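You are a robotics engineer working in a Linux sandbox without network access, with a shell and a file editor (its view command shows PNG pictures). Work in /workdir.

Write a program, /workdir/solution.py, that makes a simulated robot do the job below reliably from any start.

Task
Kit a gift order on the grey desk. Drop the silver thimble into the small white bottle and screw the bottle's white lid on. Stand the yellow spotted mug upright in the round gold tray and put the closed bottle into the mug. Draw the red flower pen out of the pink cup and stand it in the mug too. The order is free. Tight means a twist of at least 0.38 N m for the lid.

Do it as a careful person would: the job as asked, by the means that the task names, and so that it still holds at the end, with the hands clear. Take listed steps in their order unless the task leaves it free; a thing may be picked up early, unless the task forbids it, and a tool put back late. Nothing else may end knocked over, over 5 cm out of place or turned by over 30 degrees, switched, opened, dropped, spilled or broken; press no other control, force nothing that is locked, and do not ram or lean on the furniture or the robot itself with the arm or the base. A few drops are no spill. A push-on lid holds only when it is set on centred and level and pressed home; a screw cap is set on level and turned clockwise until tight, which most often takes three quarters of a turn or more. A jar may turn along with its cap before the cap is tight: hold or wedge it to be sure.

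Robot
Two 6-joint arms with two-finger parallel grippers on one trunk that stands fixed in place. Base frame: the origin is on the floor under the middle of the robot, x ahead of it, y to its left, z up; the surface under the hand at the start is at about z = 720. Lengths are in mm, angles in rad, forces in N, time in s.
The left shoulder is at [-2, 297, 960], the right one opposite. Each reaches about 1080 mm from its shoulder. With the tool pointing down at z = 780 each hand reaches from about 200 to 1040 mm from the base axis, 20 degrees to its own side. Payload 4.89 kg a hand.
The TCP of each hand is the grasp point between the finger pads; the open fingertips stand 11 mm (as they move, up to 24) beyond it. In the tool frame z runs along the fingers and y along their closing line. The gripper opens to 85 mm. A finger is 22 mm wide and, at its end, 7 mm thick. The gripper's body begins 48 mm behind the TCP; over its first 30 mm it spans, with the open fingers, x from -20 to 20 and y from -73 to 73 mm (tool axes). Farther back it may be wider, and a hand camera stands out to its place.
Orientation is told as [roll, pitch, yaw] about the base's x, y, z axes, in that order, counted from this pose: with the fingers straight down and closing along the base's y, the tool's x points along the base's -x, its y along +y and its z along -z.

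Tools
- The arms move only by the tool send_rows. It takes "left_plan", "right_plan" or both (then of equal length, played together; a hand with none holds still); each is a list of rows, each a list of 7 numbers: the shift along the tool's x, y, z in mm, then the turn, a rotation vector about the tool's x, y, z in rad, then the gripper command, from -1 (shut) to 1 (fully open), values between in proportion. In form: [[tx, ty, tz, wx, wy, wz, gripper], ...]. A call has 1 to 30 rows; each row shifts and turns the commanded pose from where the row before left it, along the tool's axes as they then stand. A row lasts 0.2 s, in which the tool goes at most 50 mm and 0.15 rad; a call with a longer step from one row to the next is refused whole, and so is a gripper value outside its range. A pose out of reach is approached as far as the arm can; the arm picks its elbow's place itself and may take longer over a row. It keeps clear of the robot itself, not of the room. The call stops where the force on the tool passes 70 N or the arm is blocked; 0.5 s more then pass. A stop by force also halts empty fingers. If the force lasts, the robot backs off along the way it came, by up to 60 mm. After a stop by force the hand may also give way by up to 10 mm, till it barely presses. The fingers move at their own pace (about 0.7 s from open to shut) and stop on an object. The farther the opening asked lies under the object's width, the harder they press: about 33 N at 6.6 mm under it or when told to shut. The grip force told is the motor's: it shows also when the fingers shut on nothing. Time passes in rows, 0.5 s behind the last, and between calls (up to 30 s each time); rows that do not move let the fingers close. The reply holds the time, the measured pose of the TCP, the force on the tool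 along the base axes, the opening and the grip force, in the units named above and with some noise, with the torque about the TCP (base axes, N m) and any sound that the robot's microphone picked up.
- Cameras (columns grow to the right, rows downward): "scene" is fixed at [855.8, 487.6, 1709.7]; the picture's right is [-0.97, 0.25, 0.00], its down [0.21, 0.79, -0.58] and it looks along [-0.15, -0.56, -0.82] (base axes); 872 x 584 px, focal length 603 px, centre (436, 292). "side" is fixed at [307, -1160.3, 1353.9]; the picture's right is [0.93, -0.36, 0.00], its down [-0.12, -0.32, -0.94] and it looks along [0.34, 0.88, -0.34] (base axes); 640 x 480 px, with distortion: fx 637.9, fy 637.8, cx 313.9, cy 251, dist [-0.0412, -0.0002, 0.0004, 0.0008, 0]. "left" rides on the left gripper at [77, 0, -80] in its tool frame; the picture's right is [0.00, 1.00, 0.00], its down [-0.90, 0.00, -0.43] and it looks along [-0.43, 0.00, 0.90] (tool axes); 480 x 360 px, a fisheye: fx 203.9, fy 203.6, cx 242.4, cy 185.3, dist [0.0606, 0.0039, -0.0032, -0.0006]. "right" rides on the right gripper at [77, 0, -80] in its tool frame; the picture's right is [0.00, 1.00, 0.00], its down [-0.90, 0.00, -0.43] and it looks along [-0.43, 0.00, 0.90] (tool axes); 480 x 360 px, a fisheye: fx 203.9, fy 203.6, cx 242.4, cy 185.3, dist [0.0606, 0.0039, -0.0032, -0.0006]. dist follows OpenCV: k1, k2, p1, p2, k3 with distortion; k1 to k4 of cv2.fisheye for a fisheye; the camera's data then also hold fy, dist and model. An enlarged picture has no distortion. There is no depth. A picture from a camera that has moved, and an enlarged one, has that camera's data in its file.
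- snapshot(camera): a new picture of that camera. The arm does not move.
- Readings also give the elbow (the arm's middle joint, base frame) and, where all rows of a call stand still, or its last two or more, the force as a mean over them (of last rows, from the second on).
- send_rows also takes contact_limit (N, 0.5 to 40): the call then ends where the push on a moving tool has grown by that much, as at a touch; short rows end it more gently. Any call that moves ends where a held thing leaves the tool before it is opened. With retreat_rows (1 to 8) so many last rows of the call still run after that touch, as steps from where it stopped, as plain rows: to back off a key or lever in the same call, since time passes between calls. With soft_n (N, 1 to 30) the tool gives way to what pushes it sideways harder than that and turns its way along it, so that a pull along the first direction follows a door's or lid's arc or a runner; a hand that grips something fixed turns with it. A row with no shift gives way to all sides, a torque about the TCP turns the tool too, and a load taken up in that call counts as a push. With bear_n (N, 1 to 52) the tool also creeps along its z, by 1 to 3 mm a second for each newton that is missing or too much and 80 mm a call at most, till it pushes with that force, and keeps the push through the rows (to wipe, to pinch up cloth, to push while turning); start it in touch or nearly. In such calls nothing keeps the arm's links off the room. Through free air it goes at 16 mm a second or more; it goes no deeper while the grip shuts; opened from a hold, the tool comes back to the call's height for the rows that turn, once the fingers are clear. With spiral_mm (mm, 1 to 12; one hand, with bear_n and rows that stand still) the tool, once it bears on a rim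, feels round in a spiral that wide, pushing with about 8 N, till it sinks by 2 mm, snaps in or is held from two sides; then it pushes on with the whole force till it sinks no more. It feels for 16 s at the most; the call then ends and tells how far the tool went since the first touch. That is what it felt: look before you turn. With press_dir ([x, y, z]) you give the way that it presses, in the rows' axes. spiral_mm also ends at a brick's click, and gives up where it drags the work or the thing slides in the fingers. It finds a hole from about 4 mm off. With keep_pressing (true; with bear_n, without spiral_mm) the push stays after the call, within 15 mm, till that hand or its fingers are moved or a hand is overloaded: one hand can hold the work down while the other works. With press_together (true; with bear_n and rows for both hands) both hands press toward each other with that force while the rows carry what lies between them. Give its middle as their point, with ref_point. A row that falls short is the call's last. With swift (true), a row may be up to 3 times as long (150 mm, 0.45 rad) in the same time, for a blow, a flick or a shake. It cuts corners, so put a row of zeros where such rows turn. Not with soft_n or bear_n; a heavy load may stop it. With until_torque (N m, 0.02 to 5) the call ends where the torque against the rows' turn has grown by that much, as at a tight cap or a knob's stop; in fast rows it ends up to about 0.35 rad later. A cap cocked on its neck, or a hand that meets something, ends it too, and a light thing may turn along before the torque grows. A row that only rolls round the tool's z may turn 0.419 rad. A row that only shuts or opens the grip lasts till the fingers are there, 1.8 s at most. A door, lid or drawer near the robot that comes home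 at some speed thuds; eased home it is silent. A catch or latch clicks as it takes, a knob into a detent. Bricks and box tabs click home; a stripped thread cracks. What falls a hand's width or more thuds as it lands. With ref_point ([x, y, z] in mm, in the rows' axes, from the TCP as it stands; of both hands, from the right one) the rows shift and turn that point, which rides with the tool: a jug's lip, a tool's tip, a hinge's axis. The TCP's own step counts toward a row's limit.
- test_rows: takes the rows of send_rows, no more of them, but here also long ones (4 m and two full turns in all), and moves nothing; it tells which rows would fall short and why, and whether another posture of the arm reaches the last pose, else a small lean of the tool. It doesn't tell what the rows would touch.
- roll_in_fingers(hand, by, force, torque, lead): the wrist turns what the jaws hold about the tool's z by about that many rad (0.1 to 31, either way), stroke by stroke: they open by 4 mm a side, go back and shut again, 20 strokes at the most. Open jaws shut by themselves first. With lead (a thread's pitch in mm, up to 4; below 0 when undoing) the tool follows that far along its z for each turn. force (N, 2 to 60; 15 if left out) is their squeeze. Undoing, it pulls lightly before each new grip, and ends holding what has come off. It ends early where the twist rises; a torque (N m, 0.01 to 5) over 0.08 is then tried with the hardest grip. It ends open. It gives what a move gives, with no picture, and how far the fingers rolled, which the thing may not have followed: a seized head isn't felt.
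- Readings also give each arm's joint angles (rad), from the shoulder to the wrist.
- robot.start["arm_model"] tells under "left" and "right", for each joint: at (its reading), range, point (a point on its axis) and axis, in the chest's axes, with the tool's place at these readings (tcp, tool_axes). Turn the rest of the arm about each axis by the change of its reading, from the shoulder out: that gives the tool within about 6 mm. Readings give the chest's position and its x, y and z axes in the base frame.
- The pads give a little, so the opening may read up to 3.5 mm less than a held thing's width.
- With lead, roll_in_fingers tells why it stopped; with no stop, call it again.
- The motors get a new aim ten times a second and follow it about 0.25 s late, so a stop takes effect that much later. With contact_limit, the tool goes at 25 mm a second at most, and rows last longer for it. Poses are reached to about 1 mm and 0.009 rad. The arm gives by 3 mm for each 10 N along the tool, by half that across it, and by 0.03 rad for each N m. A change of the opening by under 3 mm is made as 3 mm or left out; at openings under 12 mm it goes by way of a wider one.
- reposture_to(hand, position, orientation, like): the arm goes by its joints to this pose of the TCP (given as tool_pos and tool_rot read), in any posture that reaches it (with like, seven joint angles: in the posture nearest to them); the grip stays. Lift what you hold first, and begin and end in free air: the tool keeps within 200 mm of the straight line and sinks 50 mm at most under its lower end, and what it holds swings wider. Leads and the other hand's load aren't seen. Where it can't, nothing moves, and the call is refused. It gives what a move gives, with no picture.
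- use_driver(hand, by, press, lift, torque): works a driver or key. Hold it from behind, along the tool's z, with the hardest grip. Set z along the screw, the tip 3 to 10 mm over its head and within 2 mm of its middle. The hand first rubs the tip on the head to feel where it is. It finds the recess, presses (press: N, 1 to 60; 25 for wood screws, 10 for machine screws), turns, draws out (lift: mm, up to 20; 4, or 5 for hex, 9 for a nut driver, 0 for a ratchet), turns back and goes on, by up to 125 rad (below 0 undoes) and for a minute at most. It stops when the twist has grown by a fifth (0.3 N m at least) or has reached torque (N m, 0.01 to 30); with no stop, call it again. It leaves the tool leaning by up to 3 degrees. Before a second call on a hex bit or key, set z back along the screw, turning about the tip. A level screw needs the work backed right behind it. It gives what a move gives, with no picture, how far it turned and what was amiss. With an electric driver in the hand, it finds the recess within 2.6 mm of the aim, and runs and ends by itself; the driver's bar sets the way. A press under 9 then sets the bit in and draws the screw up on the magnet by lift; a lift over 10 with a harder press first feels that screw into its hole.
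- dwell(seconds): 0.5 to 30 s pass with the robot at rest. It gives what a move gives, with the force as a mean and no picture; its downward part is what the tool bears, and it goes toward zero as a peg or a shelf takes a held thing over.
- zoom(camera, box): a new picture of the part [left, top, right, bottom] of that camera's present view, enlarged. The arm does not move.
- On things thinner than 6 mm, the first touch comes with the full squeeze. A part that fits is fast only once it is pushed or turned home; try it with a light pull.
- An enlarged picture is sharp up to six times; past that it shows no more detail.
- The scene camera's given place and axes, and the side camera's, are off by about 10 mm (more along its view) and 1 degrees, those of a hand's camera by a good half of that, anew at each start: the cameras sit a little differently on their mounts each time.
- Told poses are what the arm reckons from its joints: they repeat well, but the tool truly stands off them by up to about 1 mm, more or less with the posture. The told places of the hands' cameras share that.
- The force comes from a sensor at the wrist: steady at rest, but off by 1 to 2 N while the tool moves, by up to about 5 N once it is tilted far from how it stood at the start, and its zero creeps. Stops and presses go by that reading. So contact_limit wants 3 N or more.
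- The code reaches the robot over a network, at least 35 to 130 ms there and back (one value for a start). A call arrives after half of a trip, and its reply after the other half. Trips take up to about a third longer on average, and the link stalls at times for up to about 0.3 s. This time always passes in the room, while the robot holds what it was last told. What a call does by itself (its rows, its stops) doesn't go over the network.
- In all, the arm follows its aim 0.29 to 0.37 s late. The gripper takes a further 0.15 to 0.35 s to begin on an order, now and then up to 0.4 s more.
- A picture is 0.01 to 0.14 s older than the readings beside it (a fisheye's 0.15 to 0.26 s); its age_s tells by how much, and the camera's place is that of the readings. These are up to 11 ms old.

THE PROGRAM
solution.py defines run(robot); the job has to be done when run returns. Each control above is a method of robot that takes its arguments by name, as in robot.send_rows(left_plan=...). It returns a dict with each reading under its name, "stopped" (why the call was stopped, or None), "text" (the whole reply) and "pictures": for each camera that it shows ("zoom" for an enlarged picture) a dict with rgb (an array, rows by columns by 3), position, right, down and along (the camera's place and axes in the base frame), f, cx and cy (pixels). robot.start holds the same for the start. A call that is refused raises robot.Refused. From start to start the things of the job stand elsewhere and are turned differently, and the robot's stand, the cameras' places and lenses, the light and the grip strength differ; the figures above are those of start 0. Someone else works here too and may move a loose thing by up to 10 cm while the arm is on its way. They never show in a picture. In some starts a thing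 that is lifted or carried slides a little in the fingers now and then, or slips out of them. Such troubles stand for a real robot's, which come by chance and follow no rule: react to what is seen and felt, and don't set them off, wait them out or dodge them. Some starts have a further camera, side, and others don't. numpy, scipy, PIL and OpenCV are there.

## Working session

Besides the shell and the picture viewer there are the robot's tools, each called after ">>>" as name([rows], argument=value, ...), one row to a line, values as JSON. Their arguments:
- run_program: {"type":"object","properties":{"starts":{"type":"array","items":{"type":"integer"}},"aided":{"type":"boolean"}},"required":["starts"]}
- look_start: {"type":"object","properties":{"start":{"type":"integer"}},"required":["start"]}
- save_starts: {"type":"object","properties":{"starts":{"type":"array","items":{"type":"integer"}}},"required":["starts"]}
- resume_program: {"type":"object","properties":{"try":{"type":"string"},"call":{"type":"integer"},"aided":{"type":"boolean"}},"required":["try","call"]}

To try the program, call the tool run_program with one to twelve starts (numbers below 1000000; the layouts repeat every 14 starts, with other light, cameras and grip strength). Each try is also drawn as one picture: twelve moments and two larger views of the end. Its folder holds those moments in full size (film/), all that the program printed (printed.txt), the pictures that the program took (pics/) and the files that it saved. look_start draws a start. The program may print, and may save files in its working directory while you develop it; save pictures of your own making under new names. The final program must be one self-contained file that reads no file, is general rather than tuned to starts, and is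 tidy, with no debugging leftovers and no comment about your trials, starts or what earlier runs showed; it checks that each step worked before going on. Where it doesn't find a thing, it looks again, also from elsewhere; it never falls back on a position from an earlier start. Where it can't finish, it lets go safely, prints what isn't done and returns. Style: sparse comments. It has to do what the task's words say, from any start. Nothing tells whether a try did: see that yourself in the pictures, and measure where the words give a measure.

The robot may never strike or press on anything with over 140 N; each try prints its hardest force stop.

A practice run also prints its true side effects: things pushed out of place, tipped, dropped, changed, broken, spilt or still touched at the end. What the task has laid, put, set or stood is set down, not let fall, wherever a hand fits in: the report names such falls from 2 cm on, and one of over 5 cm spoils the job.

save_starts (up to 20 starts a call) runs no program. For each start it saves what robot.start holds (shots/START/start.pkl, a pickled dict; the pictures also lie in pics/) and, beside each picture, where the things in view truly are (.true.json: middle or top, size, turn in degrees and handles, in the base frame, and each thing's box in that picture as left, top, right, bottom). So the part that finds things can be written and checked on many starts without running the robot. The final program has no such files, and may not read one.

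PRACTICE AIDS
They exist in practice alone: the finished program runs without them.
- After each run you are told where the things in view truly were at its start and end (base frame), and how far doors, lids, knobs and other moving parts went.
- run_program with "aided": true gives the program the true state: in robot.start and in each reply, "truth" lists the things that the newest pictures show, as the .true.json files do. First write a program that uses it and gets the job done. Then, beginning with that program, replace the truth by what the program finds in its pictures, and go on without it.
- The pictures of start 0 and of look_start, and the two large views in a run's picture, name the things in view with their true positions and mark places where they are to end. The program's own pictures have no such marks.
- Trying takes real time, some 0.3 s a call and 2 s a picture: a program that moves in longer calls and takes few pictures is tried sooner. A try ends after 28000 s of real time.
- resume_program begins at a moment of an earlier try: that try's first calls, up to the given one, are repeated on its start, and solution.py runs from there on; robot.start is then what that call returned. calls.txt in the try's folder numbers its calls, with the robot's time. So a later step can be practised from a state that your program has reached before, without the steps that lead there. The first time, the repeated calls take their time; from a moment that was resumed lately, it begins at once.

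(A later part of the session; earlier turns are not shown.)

View /tmp/m0.png

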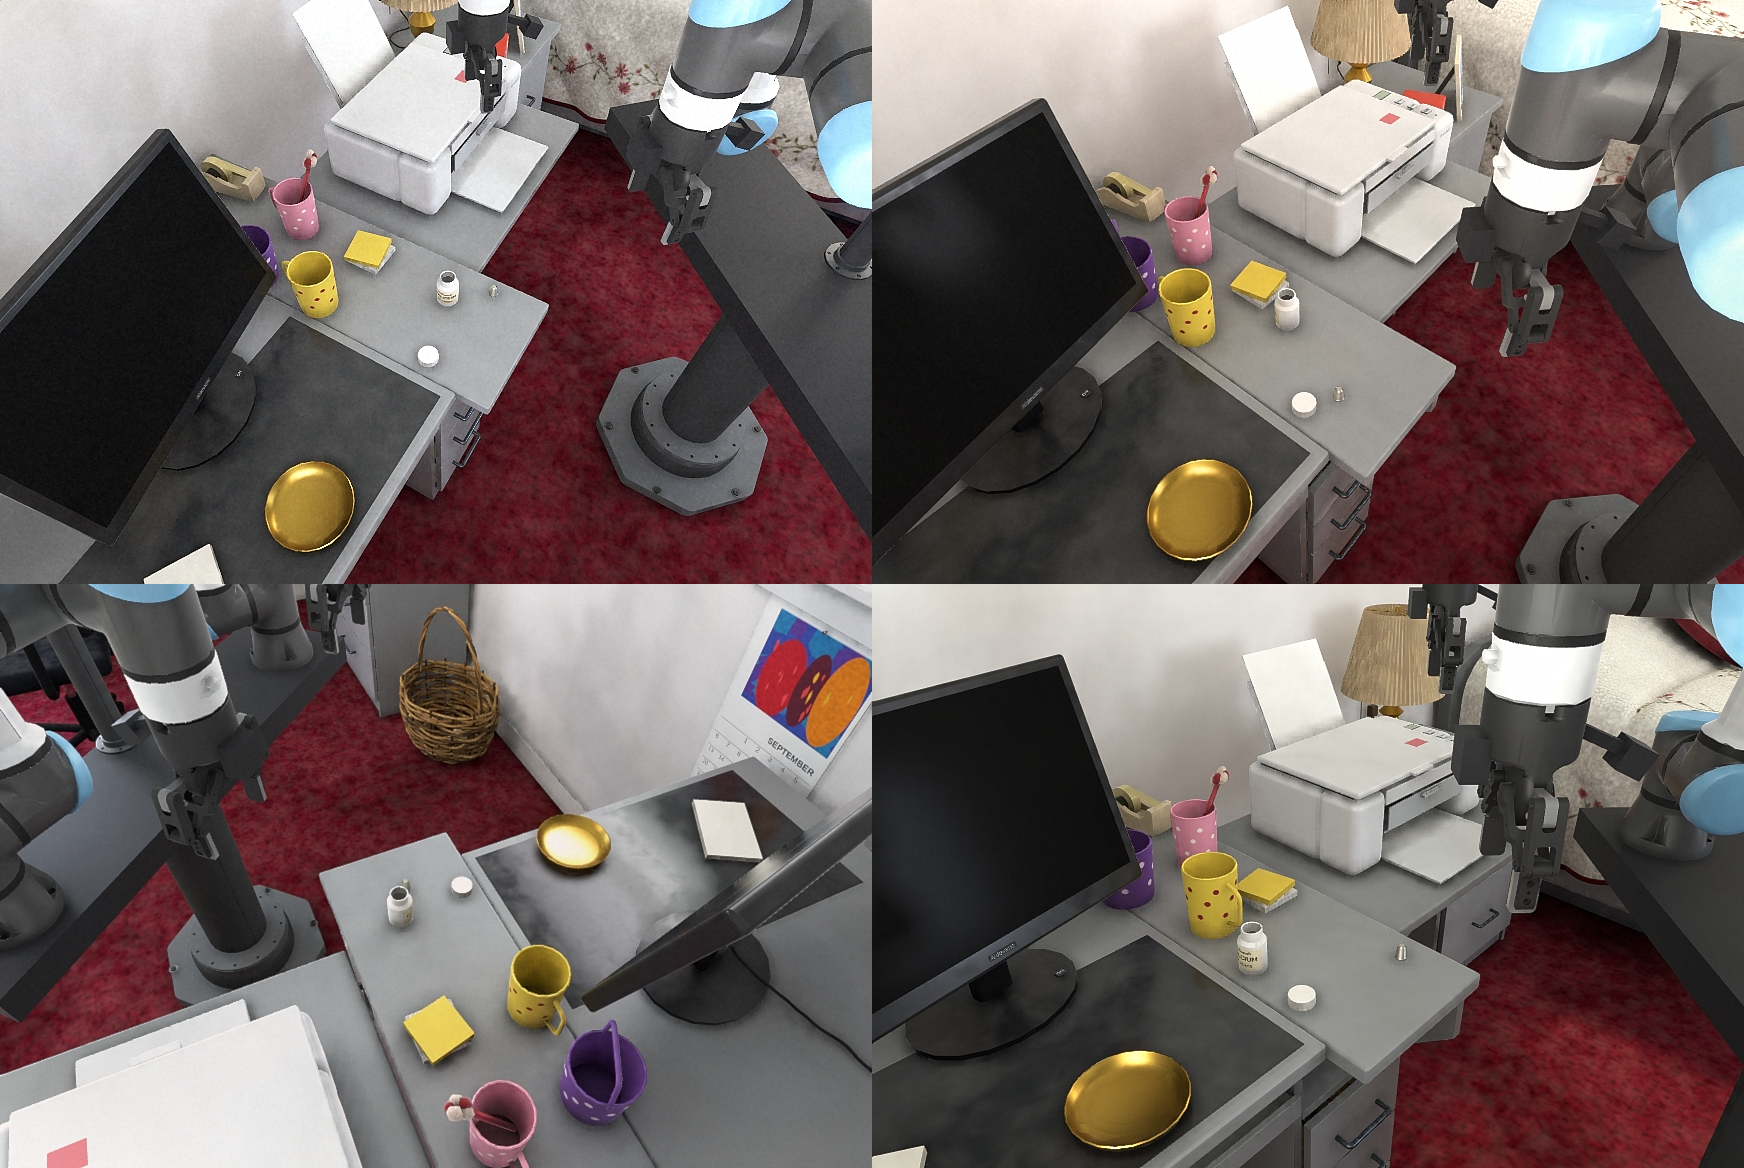

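View /tmp/m4.png

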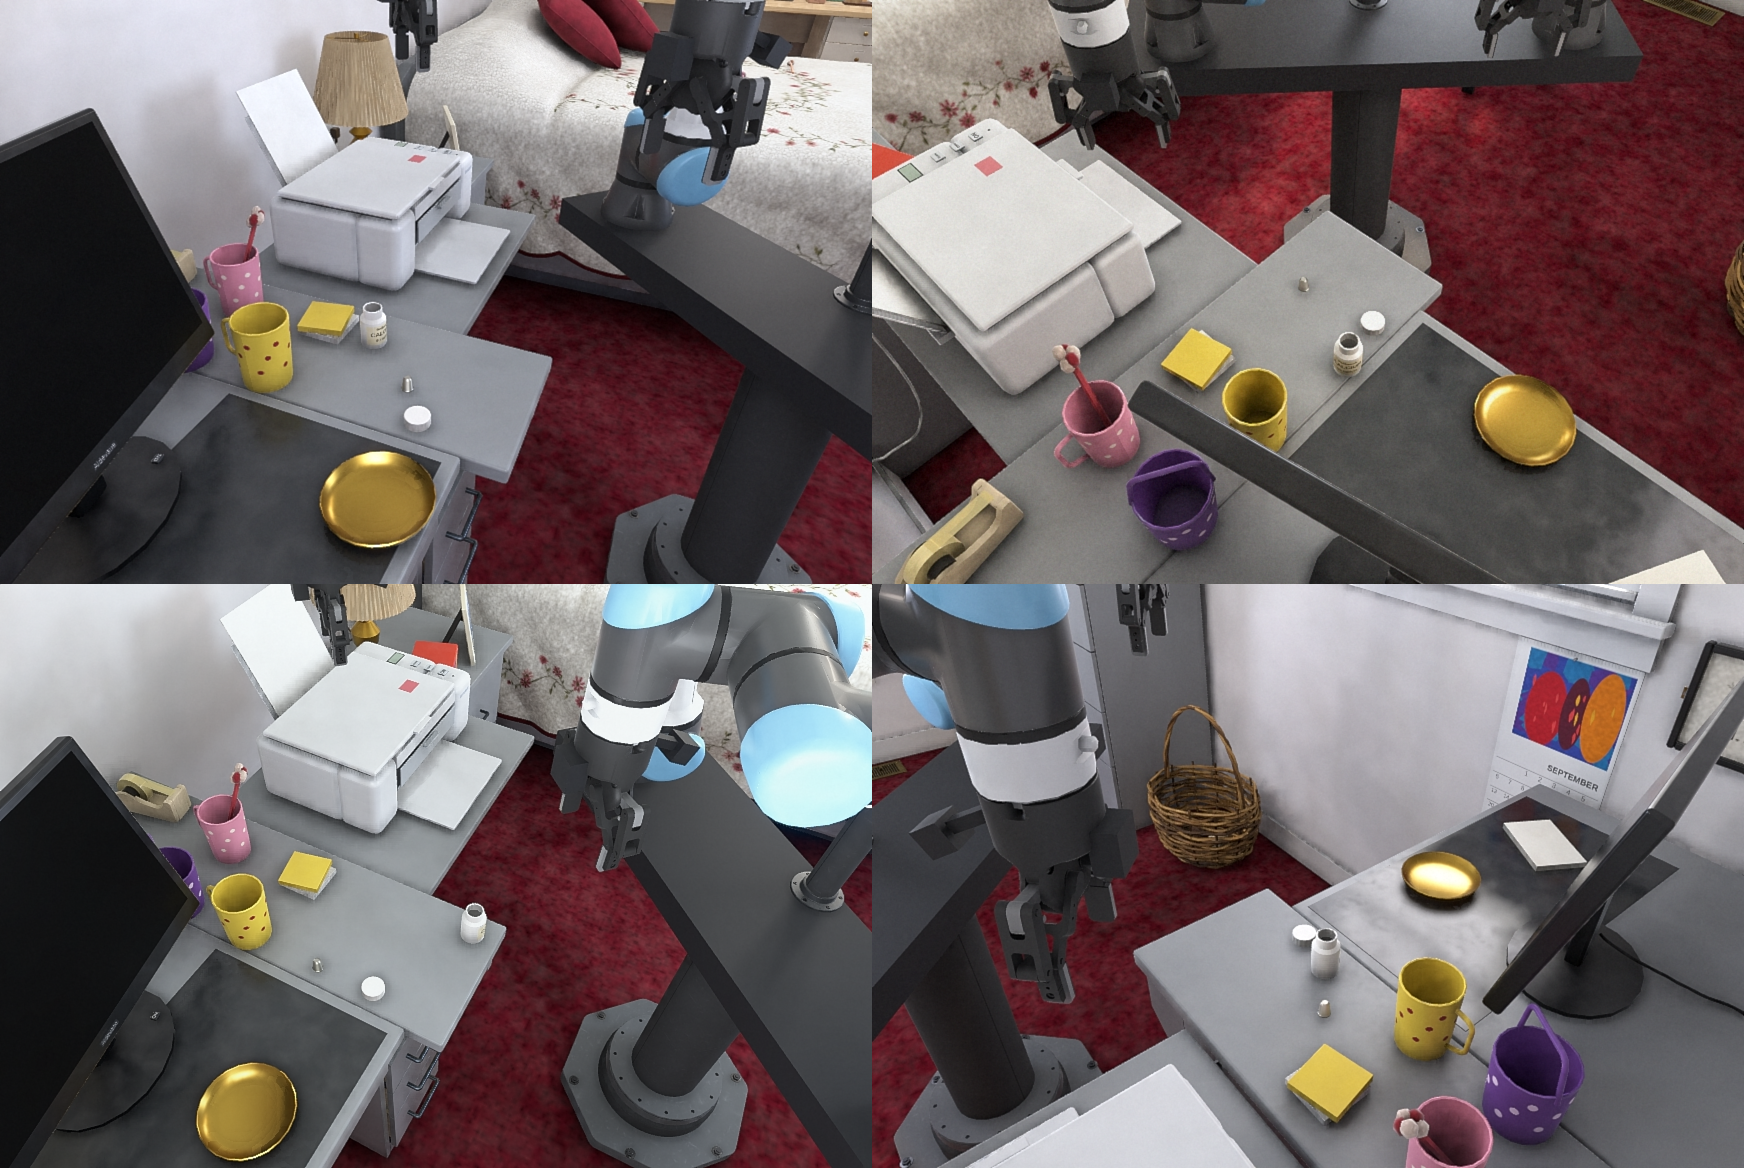

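View /tmp/m8.png

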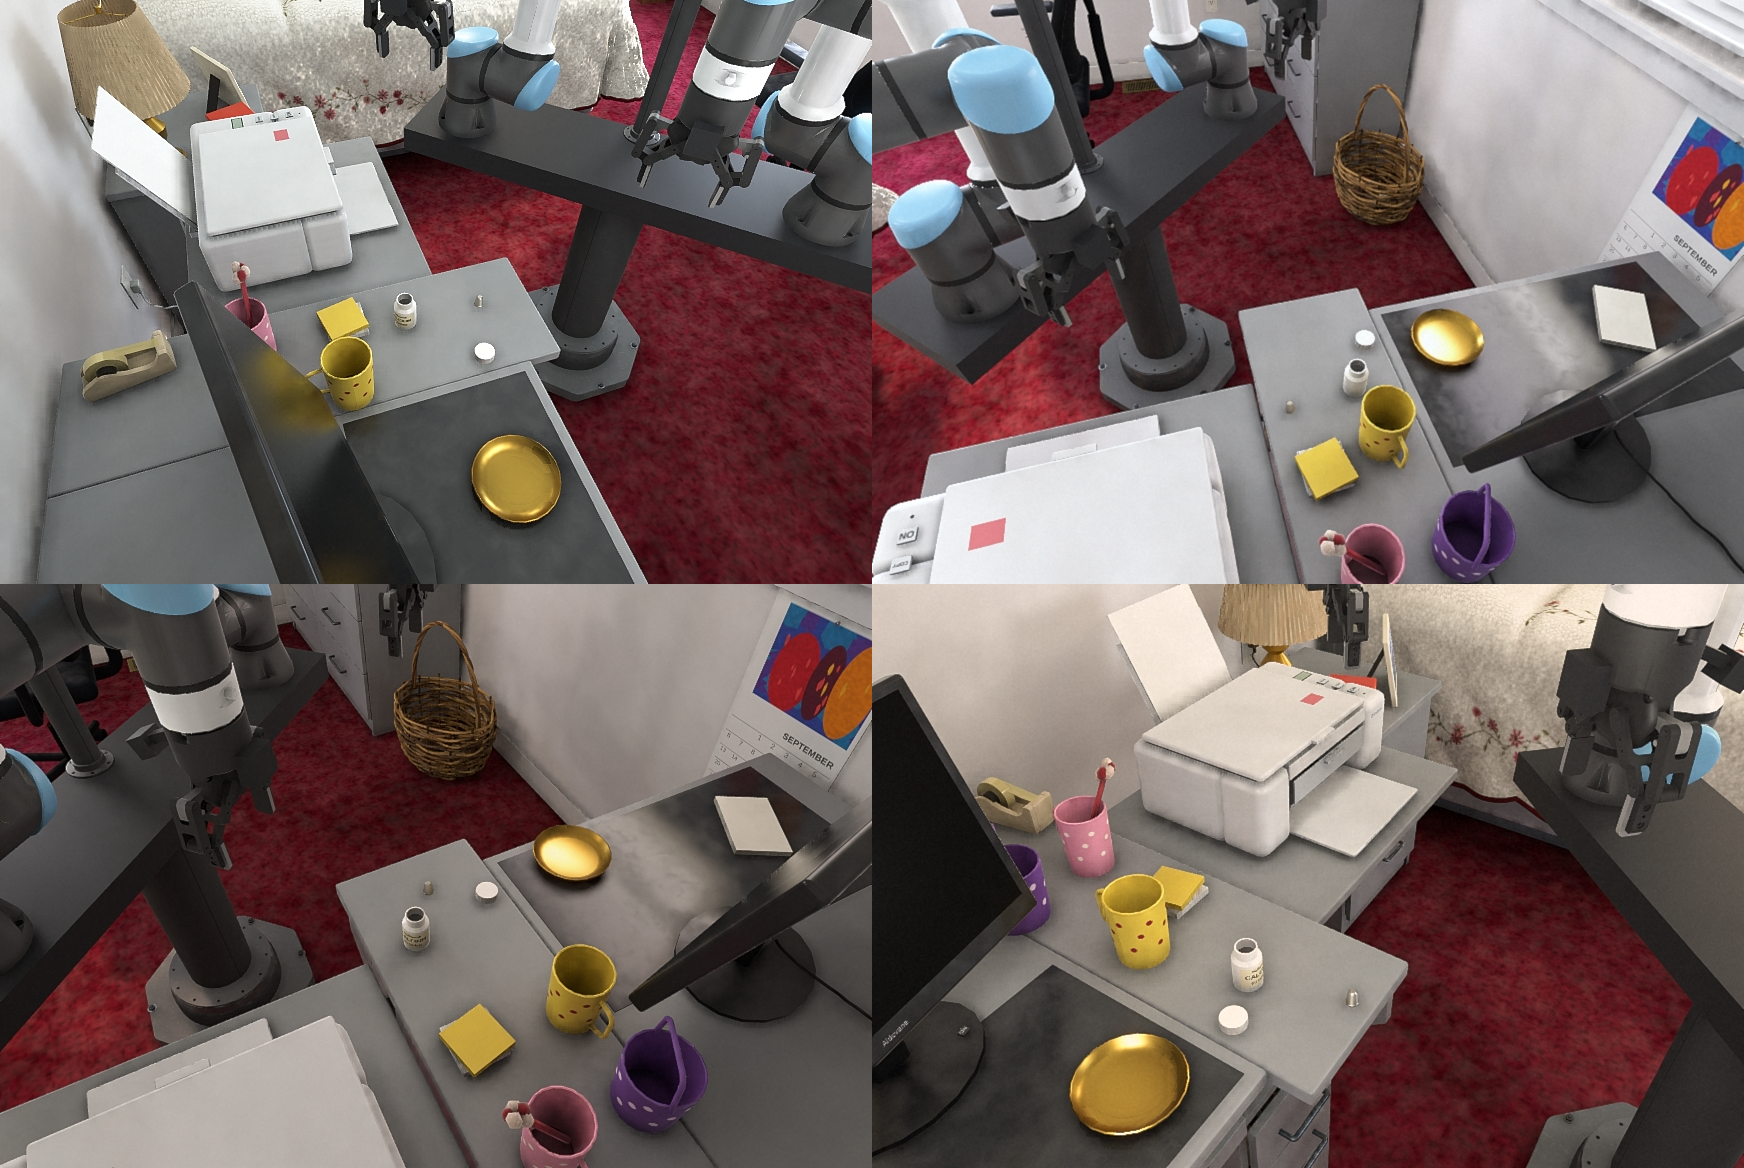

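View /tmp/m12.png

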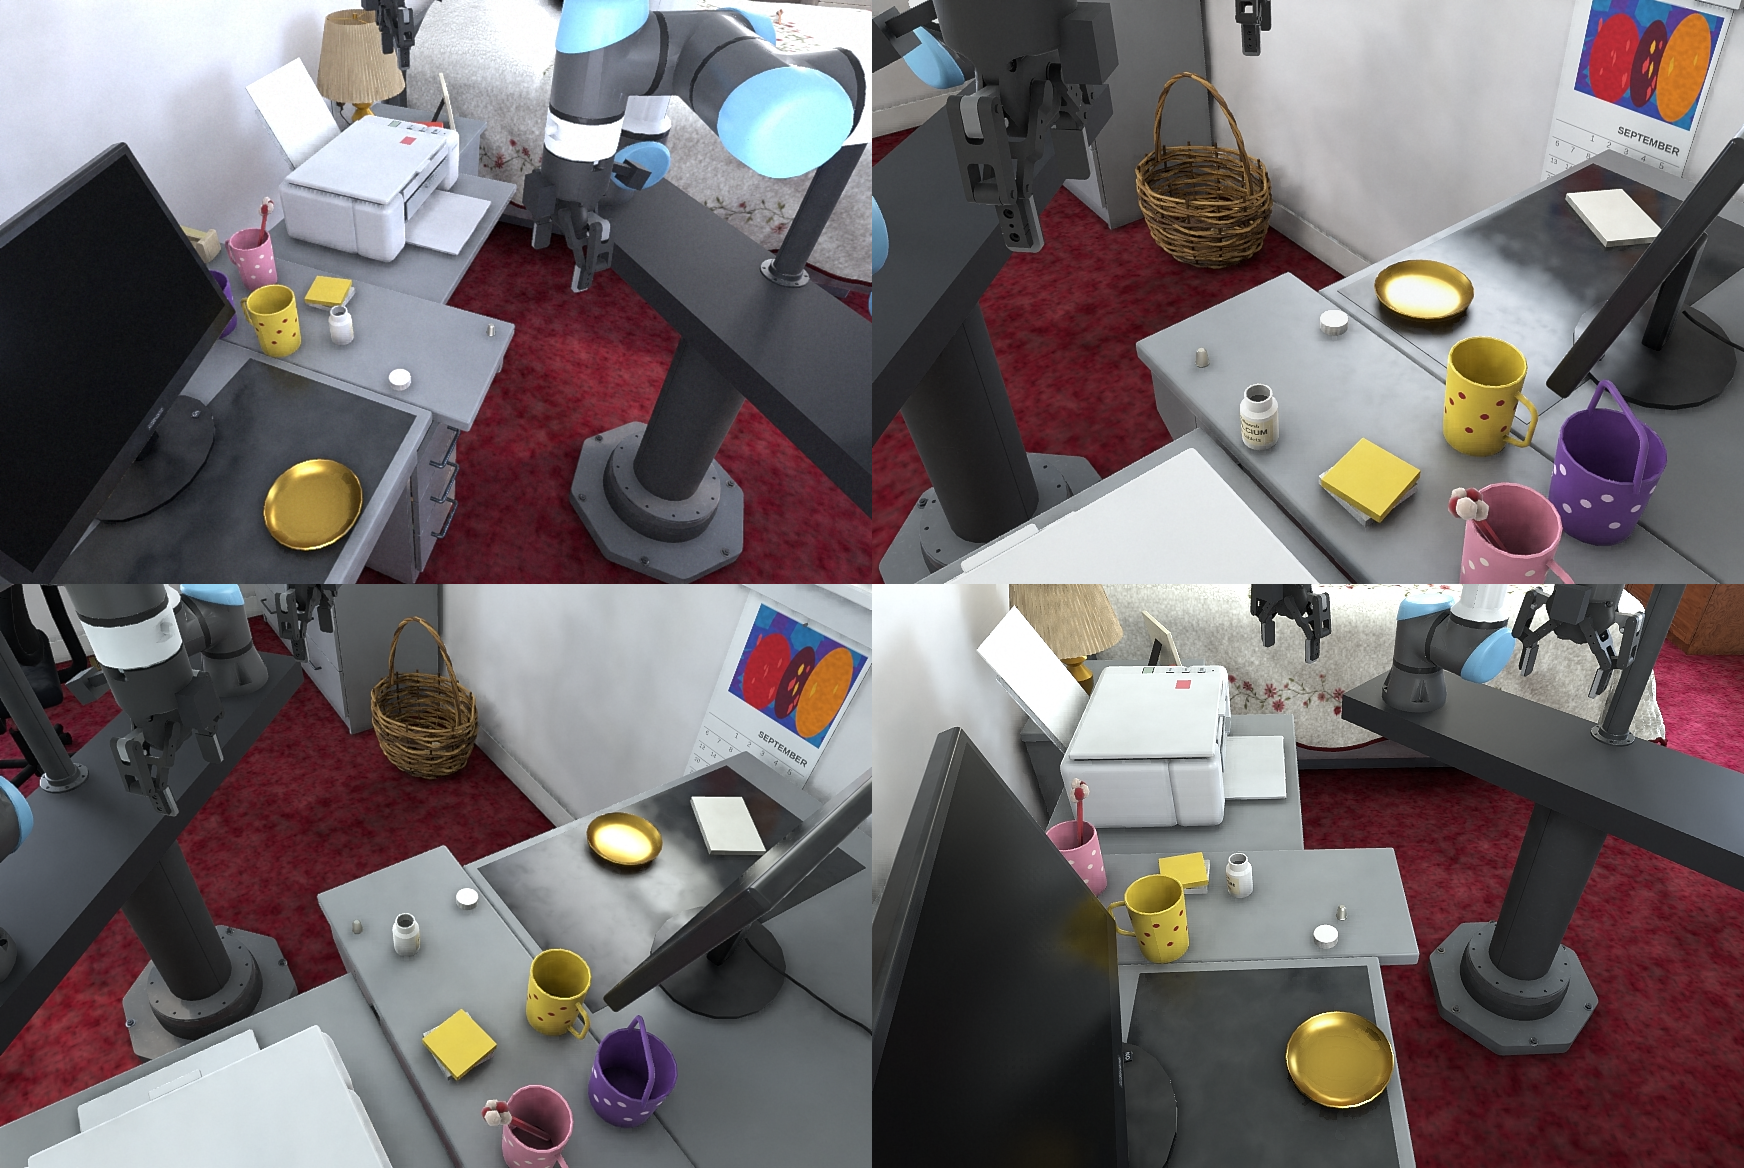

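```bash
mkdir -p /workdir/dev && cd /workdir/dev && cat > lib0.py <<'E'
import pickle, time
import numpy as np, cv2
from scipy.spatial.transform import Rotation as Rot
R0=np.diag([-1.,1,-1])
def rpy2R(r): return Rot.from_euler('xyz',r).as_matrix()@R0
def R2rpy(R): return Rot.from_matrix(R@R0).as_euler('xyz')
def ori(yaw=0,pitch=0,roll=0):
    # yaw about base z of a tool leaning forward by pitch, rolled about its own z
    return Rot.from_euler('z',yaw).as_matrix()@Rot.from_euler('y',-pitch).as_matrix()@R0@Rot.from_euler('z',roll).as_matrix()
def project(c,P):
    P=np.atleast_2d(P)-c['position']
    x,y,z=P@c['right'],P@c['down'],P@c['along']
    fy=c.get('fy',c['f'])
    if c.get('model')=='fisheye':
        r=np.hypot(x,y)+1e-9; t=np.arctan2(r,z); k=c['dist']
        td=t*(1+k[0]*t**2+k[1]*t**4+k[2]*t**6+k[3]*t**8)
        return np.c_[c['f']*td*x/r+c['cx'],fy*td*y/r+c['cy']]
    x,y=x/z,y/z
    if c.get('model')=='radial':
        k=c['dist'];r2=x*x+y*y;s=1+k[0]*r2+k[1]*r2**2+k[4]*r2**3
        x,y=x*s+2*k[2]*x*y+k[3]*(r2+2*x*x),y*s+k[2]*(r2+2*y*y)+2*k[3]*x*y
    return np.c_[c['f']*x+c['cx'],fy*y+c['cy']]
def rays(c,uv):
    uv=np.atleast_2d(uv).astype(float)
    x=(uv[:,0]-c['cx'])/c['f'];y=(uv[:,1]-c['cy'])/c.get('fy',c['f'])
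    if c.get('model')=='fisheye':
        td=np.hypot(x,y)+1e-12;t=td.copy();k=c['dist']
        for _ in range(12): t=td/(1+k[0]*t**2+k[1]*t**4+k[2]*t**6+k[3]*t**8)
        d=np.c_[np.sin(t)*x/td,np.sin(t)*y/td,np.cos(t)]
    else:
        if c.get('model')=='radial':
            k=c['dist'];x0,y0=x,y
            for _ in range(8):
                r2=x*x+y*y;s=1+k[0]*r2+k[1]*r2**2+k[4]*r2**3
                x,y=(x0-2*k[2]*x*y-k[3]*(r2+2*x*x))/s,(y0-k[2]*(r2+2*y*y)-2*k[3]*x*y)/s
        d=np.c_[x,y,np.ones_like(x)];d/=np.linalg.norm(d,axis=1)[:,None]
    return d@np.array([c['right'],c['down'],c['along']])
def onz(c,uv,z):
    d=rays(c,uv);return c['position']+d*((z-c['position'][2])/d[:,2])[:,None]
class Bot:
    def __init__(s,robot):
        s.r=robot;s.last=robot.start;s.g={h:(1. if s.last[h+'_grip_width']>80 else -1.) for h in('left','right')};s.log=[]
    def pose(s,h): return np.array(s.last[h+'_tool_pos'],float),rpy2R(s.last[h+'_tool_rot'])
    def call(s,name,**k):
        r=getattr(s.r,name)(**k)
        if 'left_tool_pos' in r: s.last=r
        return r
    def rows(s,h,p,R,step=40,turn=.12,g=None):
        p0,Ra=s.pose(h);p=np.array(p,float)
        w=Rot.from_matrix(Ra.T@R).as_rotvec()
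        n=int(max(1,np.ceil(np.linalg.norm(p-p0)/step),np.ceil(np.linalg.norm(w)/turn)))
        out=[]
        for i in range(n):
            Ri=Ra@Rot.from_rotvec(w*i/n).as_matrix()
            out.append([*map(float,Ri.T@(p-p0)/n),*map(float,w/n),s.g[h]])
        return out
    def go(s,h,p,R=None,step=40,turn=.12,**k):
        if R is None:R=s.pose(h)[1]
        rows=s.rows(h,p,R,step,turn)
        for i in range(0,len(rows),30):
            r=s.call('send_rows',**{h+'_plan':rows[i:i+30]},**k)
            if r['stopped']:break
        q,Q=s.pose(h)
        print('go',h,np.round(p,1),'err',np.round(q-p,1),np.round(Rot.from_matrix(Q@R.T).as_rotvec(),3),r['stopped'],'F',r[h+'_contact_force'],'T',r[h+'_ft_torque'],'w',r[h+'_grip_width'],'t',r['time'],list(r.get('pictures',{})))
        return r
    def grip(s,h,w):
        s.g[h]=float(np.clip(w/42.5-1,-1,1))
        r=s.call('send_rows',**{h+'_plan':[[0,0,0,0,0,0,s.g[h]]]})
        print('grip',h,w,'->',r[h+'_grip_width'],r[h+'_gripper_force'],'F',r[h+'_contact_force'],r[h+'_tool_pos'],'t',r['time'],r['stopped'])
        return r
    def keep(s,tag,r):
        for c,p in r['pictures'].items():
            s.log.append(dict(tag=tag,cam=c,pic=p,state={k:v for k,v in s.last.items() if k not in('pictures','text')}))
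        pickle.dump(s.log,open('log.pkl','wb'))
    def snap(s,c,tag=''):
        r=s.call('snapshot',camera=c);s.keep(tag,r);return r['pictures'][c]
    def zoom(s,c,cam,P,rad,tag=''):
        P=np.array(P,float);u=project(cam,P)[0];h=cam['f']*rad/np.linalg.norm(P-cam['position'])
        H,W=cam['rgb'].shape[:2]
        box=[int(max(0,u[0]-h*W/H)),int(max(0,u[1]-h)),int(min(W,u[0]+h*W/H)),int(min(H,u[1]+h))]
        try: r=s.call('zoom',camera=c,box=box)
        except s.r.Refused as e: print('refused',box,e);return
        s.keep(tag,r);z=r['pictures']['zoom'];print('zoom',tag,box,{k:(v if k!='rgb' else v.shape) for k,v in z.items()});return z
E
cat > e1.py <<'E'
def run(robot):
    b=Bot(robot)
    import os;print(os.getcwd(),os.listdir('.'))
    print(robot.start.keys())
    sc=robot.start['pictures']['scene'];sd=robot.start['pictures']['side']
    b.zoom('side',sd,b.pose('right')[0]+[0,0,110],170,'hand')
    b.zoom('scene',sc,b.pose('left')[0]+[0,0,90],150,'hand')
    b.zoom('side',sd,[640,-150,770],90,'small')
    b.zoom('side',sd,[920,-230,800],100,'mug')
    r=b.go('right',[680,-150,950],ori(0))
    print(r['text'])
    c=b.snap('right','over')
    b.zoom('right',c,[673,-156,790],45,'bottle')
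    b.zoom('right',c,[581,-145,750],45,'thimble')
    b.zoom('right',c,[742,-35,750],45,'lid')
    b.zoom('right',c,[660,-120,750],160,'all')
    b.zoom('side',sd,b.pose('right')[0]+[0,0,90],150,'hand')
    b.grip('right',38)
    b.zoom('scene',sc,b.pose('right')[0]+[0,0,90],150,'hand38')
    b.go('right',[680,-150,950],ori(-np.pi/2))
    b.zoom('side',sd,b.pose('right')[0]+[0,0,90],150,'hand38')
    c=b.snap('right','over')
E
cat lib0.py e1.py > ../solution.py
```

```text
(no output)
```

>>> run_program(starts=[0], aided=true)

```text
start 0: the program ran to its end; ended at 8 s after 16 calls; force stops 0; side effects: none; picture: runs/002_start0/film.png
truly, at the start (base frame, mm): thimble middle [581.0, -145.0, 751.0], turned -90.0 degrees; calcium bottle middle [673.0, -156.0, 775.0], turned 147.0 degrees; mug middle [931.0, -223.0, 795.0], turned -45.0 degrees; coin dish middle [988.0, 181.0, 752.0], turned 110.0 degrees; flower pen middle [909.0, -423.0, 830.0], turned -22.0 degrees; scanner lid middle [612.0, -601.0, 880.0], turned to -0.0 degrees (shut 0.0, open 65.0); printer ink door middle [491.0, -533.0, 813.0], turned to -0.0 degrees (shut 0.0, open 85.0); ink cartridge middle [523.0, -565.0, 804.0], turned -135.0 degrees; memo pad middle [802.0, -307.0, 758.0], turned -33.0 degrees; memo pad middle [799.0, -304.0, 746.0], turned -45.0 degrees; printer middle [583.0, -625.0, 854.0], turned -135.0 degrees
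truly, at the end (base frame, mm): thimble middle [581.0, -145.0, 751.0], turned -90.0 degrees; calcium bottle middle [673.0, -156.0, 775.0], turned 147.0 degrees; mug middle [931.0, -223.0, 795.0], turned -45.0 degrees; coin dish middle [988.0, 181.0, 752.0], turned 110.0 degrees; flower pen middle [909.0, -423.0, 830.0], turned -22.0 degrees; lid middle [742.0, -35.0, 747.0], turned -45.0 degrees; memo pad middle [802.0, -307.0, 758.0], turned -33.0 degrees; memo pad middle [799.0, -304.0, 746.0], turned -45.0 degrees; pen cup middle [938.0, -428.0, 795.0], turned -45.0 degrees; small pail middle [1032.0, -311.0, 817.0], turned -75.0 degrees; printer ink door middle [491.0, -533.0, 813.0], turned to -0.0 degrees (shut 0.0, open 85.0); monitor power key middle [1080.0, -81.0, 758.0], slid to -0.0 (shut 0.0, open 2.0)
truly, parts that move: scanner lid turns from 0 (shut) to 65 (open) degrees: -0 at the start, -0 to -0 on the way, -0 at the end; printer ink door turns from 0 (shut) to 85 (open) degrees: -0 at the start, -0 to -0 on the way, -0 at the end; monitor power key slides from 0 (shut) to 2 (open) mm: -0 at the start, -0 to -0 on the way, -0 at the end

right_elbow: [253.2, -372.1, 1336.2]
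right joints allow a turn about the tool's z of: [2.793, -3.142]
chest position: [0.0, 0.0, 960.0]
chest axes: [[1.0, 0.0001, 0.0], [-0.0001, 1.0, -0.0001], [0.0, 0.0001, 1.0]]
zoom bottle [188, 115, 286, 189] {'position': array([ 603.8, -150.4, 1029. ]), 'right': array([-5.e-04,  1.e+00,  4.e-04]), 'down': array([9.033e-01, 3.000e-04, 4.289e-01]), 'along': array([ 4.289e-01,  6.000e-04, -9.033e-01]), 'f': 949.1, 'cx': 267.2, 'cy': 404.1, 'age_s': 0.17, 'rgb': (480, 480, 3)}
zoom thimble [202, 43, 290, 109] {'position': array([ 603.7, -150.5, 1029.1]), 'right': array([-5.e-04,  1.e+00,  8.e-04]), 'down': array([9.031e-01, 1.000e-04, 4.293e-01]), 'along': array([ 4.293e-01,  9.000e-04, -9.031e-01]), 'f': 946.9, 'cx': 219.8, 'cy': 813.8, 'age_s': 0.197, 'rgb': (480, 480, 3)}
zoom lid [278, 160, 352, 216] {'position': array([ 603.7, -150.5, 1029.1]), 'right': array([-3.e-04,  1.e+00,  1.e-03]), 'down': array([ 9.030e-01, -1.000e-04,  4.296e-01]), 'along': array([ 0.4296,  0.0011, -0.903 ]), 'f': 1166.1, 'cx': -205.8, 'cy': 222.8, 'age_s': 0.187, 'rgb': (480, 480, 3)}
zoom all [112, 21, 416, 249] {'position': array([ 603.7, -150.4, 1029. ]), 'right': array([-2.0e-04,  1.0e+00,  1.2e-03]), 'down': array([ 9.030e-01, -3.000e-04,  4.297e-01]), 'along': array([ 0.4297,  0.0011, -0.903 ]), 'f': 206.8, 'cx': 188.6, 'cy': 335.8, 'age_s': 0.191, 'rgb': (480, 480, 3)}
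zoom hand [193, 123, 420, 294] {'position': array([  307. , -1160.3,  1353.9]), 'right': array([ 0.9339, -0.3575,  0.    ]), 'down': array([-0.1225, -0.32  , -0.9395]), 'along': array([ 0.3359,  0.8774, -0.3426]), 'f': 1784.8, 'cx': 340.9, 'cy': 359.5, 'age_s': 0.121, 'rgb': (480, 640, 3)}
grip right 38 -> 38.4 0.1 F [-0.2, 0.3, 0.1] [680.2, -150.6, 949.8] t 4.4 None
zoom hand38 [297, 95, 584, 287] {'position': array([ 855.8,  487.6, 1709.7]), 'right': array([-0.9672,  0.2539,  0.    ]), 'down': array([ 0.2074,  0.7901, -0.5769]), 'along': array([-0.1465, -0.558 , -0.8168]), 'f': 1831.4, 'cx': 422.3, 'cy': 598.9, 'age_s': 0.098, 'rgb': (584, 872, 3)}
go right [ 680 -150  950] err [ 0.2 -0.7 -0.1] [ 0.     0.002 -0.   ] None F [0.0, -0.5, -0.1] T [0.05, -0.01, 0.0] w 38.4 t 8.0 []
zoom hand38 [193, 123, 420, 294] {'position': array([  307. , -1160.3,  1353.9]), 'right': array([ 0.9339, -0.3575,  0.    ]), 'down': array([-0.1225, -0.32  , -0.9395]), 'along': array([ 0.3359,  0.8774, -0.3426]), 'f': 1784.8, 'cx': 340.9, 'cy': 359.5, 'age_s': 0.094, 'rgb': (480, 640, 3)}
```

```bash
cd /workdir; ls -R runs/002_start0 | head -60; head -c 3500 runs/002_start0/printed.txt; cat runs/002_start0/calls.txt
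```

```text
runs/002_start0:
calls.txt
film
film.png
log.pkl
pics
printed.txt
solution.py

runs/002_start0/film:
00_0s.png
01_0s.png
02_0s.png
03_8s.png
04_8s.png
05_8s.png
06_8s.png
07_8s.png
08_8s.png
09_8s.png
10_8s.png
11_8s.png

runs/002_start0/pics:
000_left.json
000_left.png
000_right.json
000_right.png
000_scene.json
000_scene.png
000_side.json
000_side.png
001_zoom.json
001_zoom.png
002_zoom.json
002_zoom.png
003_zoom.json
003_zoom.png
004_zoom.json
004_zoom.png
006_right.json
006_right.png
007_zoom.json
007_zoom.png
008_zoom.json
008_zoom.png
009_zoom.json
009_zoom.png
010_zoom.json
010_zoom.png
011_zoom.json
011_zoom.png
013_zoom.json
013_zoom.png
016_zoom.json
016_zoom.png
017_right.json
017_right.png
/workdir/runs/002_start0 ['.link', 'solution.py', 'printed.txt', 'pics']
dict_keys(['stopped', 'text', 'time', 'left_tool_pos', 'left_tool_rot', 'left_contact_force', 'left_ft_torque', 'left_grip_width', 'left_gripper_force', 'left_joint angles', 'left_elbow', 'right_tool_pos', 'right_tool_rot', 'right_contact_force', 'right_ft_torque', 'right_grip_width', 'right_gripper_force', 'right_joint angles', 'right_elbow', 'chest position', 'chest axes', 'truth', 'pictures', 'arm_model'])
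zoom hand [116, 14, 439, 256] {'position': array([  307. , -1160.3,  1353.9]), 'right': array([ 0.9339, -0.3575,  0.    ]), 'down': array([-0.1225, -0.32  , -0.9395]), 'along': array([ 0.3359,  0.8774, -0.3426]), 'f': 1251.5, 'cx': 392.7, 'cy': 470.1, 'age_s': 0.112, 'rgb': (480, 640, 3)}
zoom hand [493, 28, 863, 276] {'position': array([ 855.8,  487.6, 1709.7]), 'right': array([-0.9672,  0.2539,  0.    ]), 'down': array([ 0.2074,  0.7901, -0.5769]), 'along': array([-0.1465, -0.558 , -0.8168]), 'f': 1419.4, 'cx': -133.9, 'cy': 621.7, 'age_s': 0.097, 'rgb': (584, 872, 3)}
zoom small [224, 301, 350, 396] {'position': array([  307. , -1160.3,  1353.9]), 'right': array([ 0.9339, -0.3575,  0.    ]), 'down': array([-0.1225, -0.32  , -0.9395]), 'along': array([ 0.3359,  0.8774, -0.3426]), 'f': 3208.2, 'cx': 455.7, 'cy': -251.5, 'age_s': 0.106, 'rgb': (480, 640, 3)}
zoom mug [371, 277, 508, 379] {'position': array([  307. , -1160.3,  1353.9]), 'right': array([ 0.9339, -0.3575,  0.    ]), 'down': array([-0.1225, -0.32  , -0.9395]), 'along': array([ 0.3359,  0.8774, -0.3426]), 'f': 2961.0, 'cx': -265.3, 'cy': -119.0, 'age_s': 0.096, 'rgb': (480, 640, 3)}
go right [ 680 -150  950] err [ 0.2 -0.6  0. ] [-0.002  0.002  0.002] None F [0.1, -0.2, 0.4] T [0.02, 0.01, 0.01] w 85.3 t 2.5 []
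time: 2.5
left_tool_pos: [469.4, 65.2, 1167.4]
left_tool_rot: [0.0, -0.002, -0.002]
left_contact_force: [0.2, 0.0, -0.2]
left_ft_torque: [0.0, 0.03, 0.0]
left_grip_width: 85.3
left_gripper_force: 0.2
left_joint angles: [0.464, 0.08, 0.0, 1.424, 1.506, 1.573, 0.464]
left_elbow: [86.9, 399.0, 1383.9]
right_tool_pos: [680.2, -150.6, 950.0]
right_tool_rot: [-0.002, 0.002, 0.002]
right_contact_force: [0.1, -0.2, 0.4]
right_ft_torque: [0.02, 0.01, 0.01]
right_grip_width: 85.3
right_gripper_force: 0.1
right_joint angles: [0.211, 0.485, 0.0, 1.459, 1.944, 1.573, 0.209]
right_elbow: [253.2, -372.1, 1336.2]
right joints allow a turn about the tool's z of: [2.793, -3.142]
chest position: [0.0, 0.0, 960.0]
chest axes: [[1.0, 0.0001, 0.0], [-0.0001, 1.0, -0.0001], [0.0, 0.0001, 1.0]]
zoom bottle [188, 115, 286, 189] {'position': array([ 603.8, -150.4, 1029. ]), 'right': array([-5.e-04,  1.e+00,  4.e-04]), 'down': array([9.033e-01, 3.000e-04, 4.289e-01]), 'along': array([ 4.289e-01,  6.000e-04, -9.033e-01]), 'f': 949.1, 'cx': 267.2, 'cy': 404.1, 'age_s': 0.17, 'rgb': (480, 480, 3)}
zoom thimble [202, 43, 290, 109] {'position': array([ 603.7, -150.5, 1029.1]), 'right': array([-5.e-04,  1.e+00,  8.e-04]), 'down': array([9.031e-01, 1.000e-04, 4.293e-01]), 'along': array([ 4.293e-01,  9.000e-04, -9.031e-01]), 'f': 946.9, 'cx': 219.8, 'cy': 813.8, 'age_s': 0.197, 'rgb': (480, 480, 3)}
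zoom lid [278, 160, 352, 216] {'position': array([ 603.7, -150.5, 1029.1]), 'right': array([-3.e-04,  1.e+00,  1.e-03]), 'down': array([ 9.030e-01, -1.000e-04,  4.296e-01]), 'along': array([ 0.4296,  0.0011, -0.903 ]), 'f': 1166.1, 'cx': -205.8, 'cy': 222.8, 'age_s': 0.187, 'rgb': (480, 480, 3)}
zoom all [112, 21, 416, 249] {'pos1 0.1 s zoom
2 0.2 s zoom
3 0.3 s zoom
4 0.3 s zoom
5 2.5 s send_rows
6 2.5 s snapshot
7 2.6 s zoom
8 2.7 s zoom
9 2.8 s zoom
10 2.8 s zoom
11 2.9 s zoom
12 4.4 s send_rows
13 4.5 s zoom
14 8.0 s send_rows
15 8.1 s zoom
16 8.2 s snapshot
```

View /workdir/runs/002_start0/film.png

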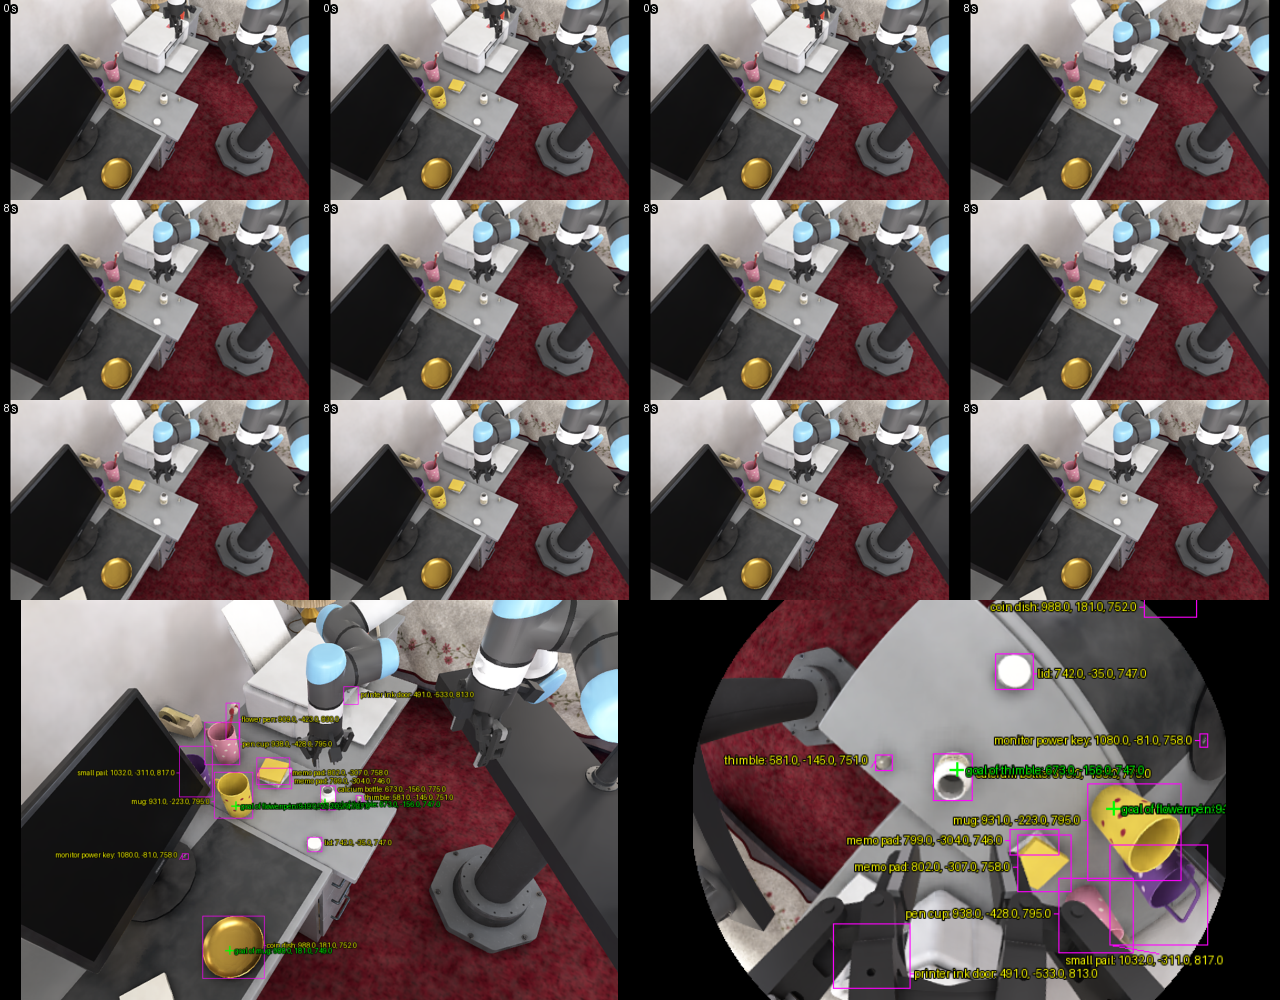

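```bash
cd /workdir; cat > dev/mont.py <<'E'
import sys
from PIL import Image, ImageDraw
def mont(files,out,cols=3,h=480):
    ims=[Image.open(f).convert('RGB') for f in files]
    ims=[i.resize((int(i.width*h/i.height),h)) for i in ims]
    w=max(i.width for i in ims);rows=(len(ims)+cols-1)//cols
    W=Image.new('RGB',(w*cols,h*rows))
    for k,i in enumerate(ims):
        ImageDraw.Draw(i).text((3,3),'/'.join(files[k].split('/')[-3::2]),fill=(0,255,0))
        W.paste(i,((k%cols)*w,(k//cols)*h))
    W.save(out,quality=90)
if __name__=='__main__':
    mont(sys.argv[4:],sys.argv[1],int(sys.argv[2]),int(sys.argv[3]))
E
cd runs/002_start0/pics; python3 ../../../dev/mont.py /tmp/a.jpg 2 480 001_zoom.png 002_zoom.png 011_zoom.png 016_zoom.png; python3 ../../../dev/mont.py /tmp/b.jpg 3 400 003_zoom.png 004_zoom.png 006_right.png 007_zoom.png 008_zoom.png 009_zoom.png
```

```text
(no output)
```

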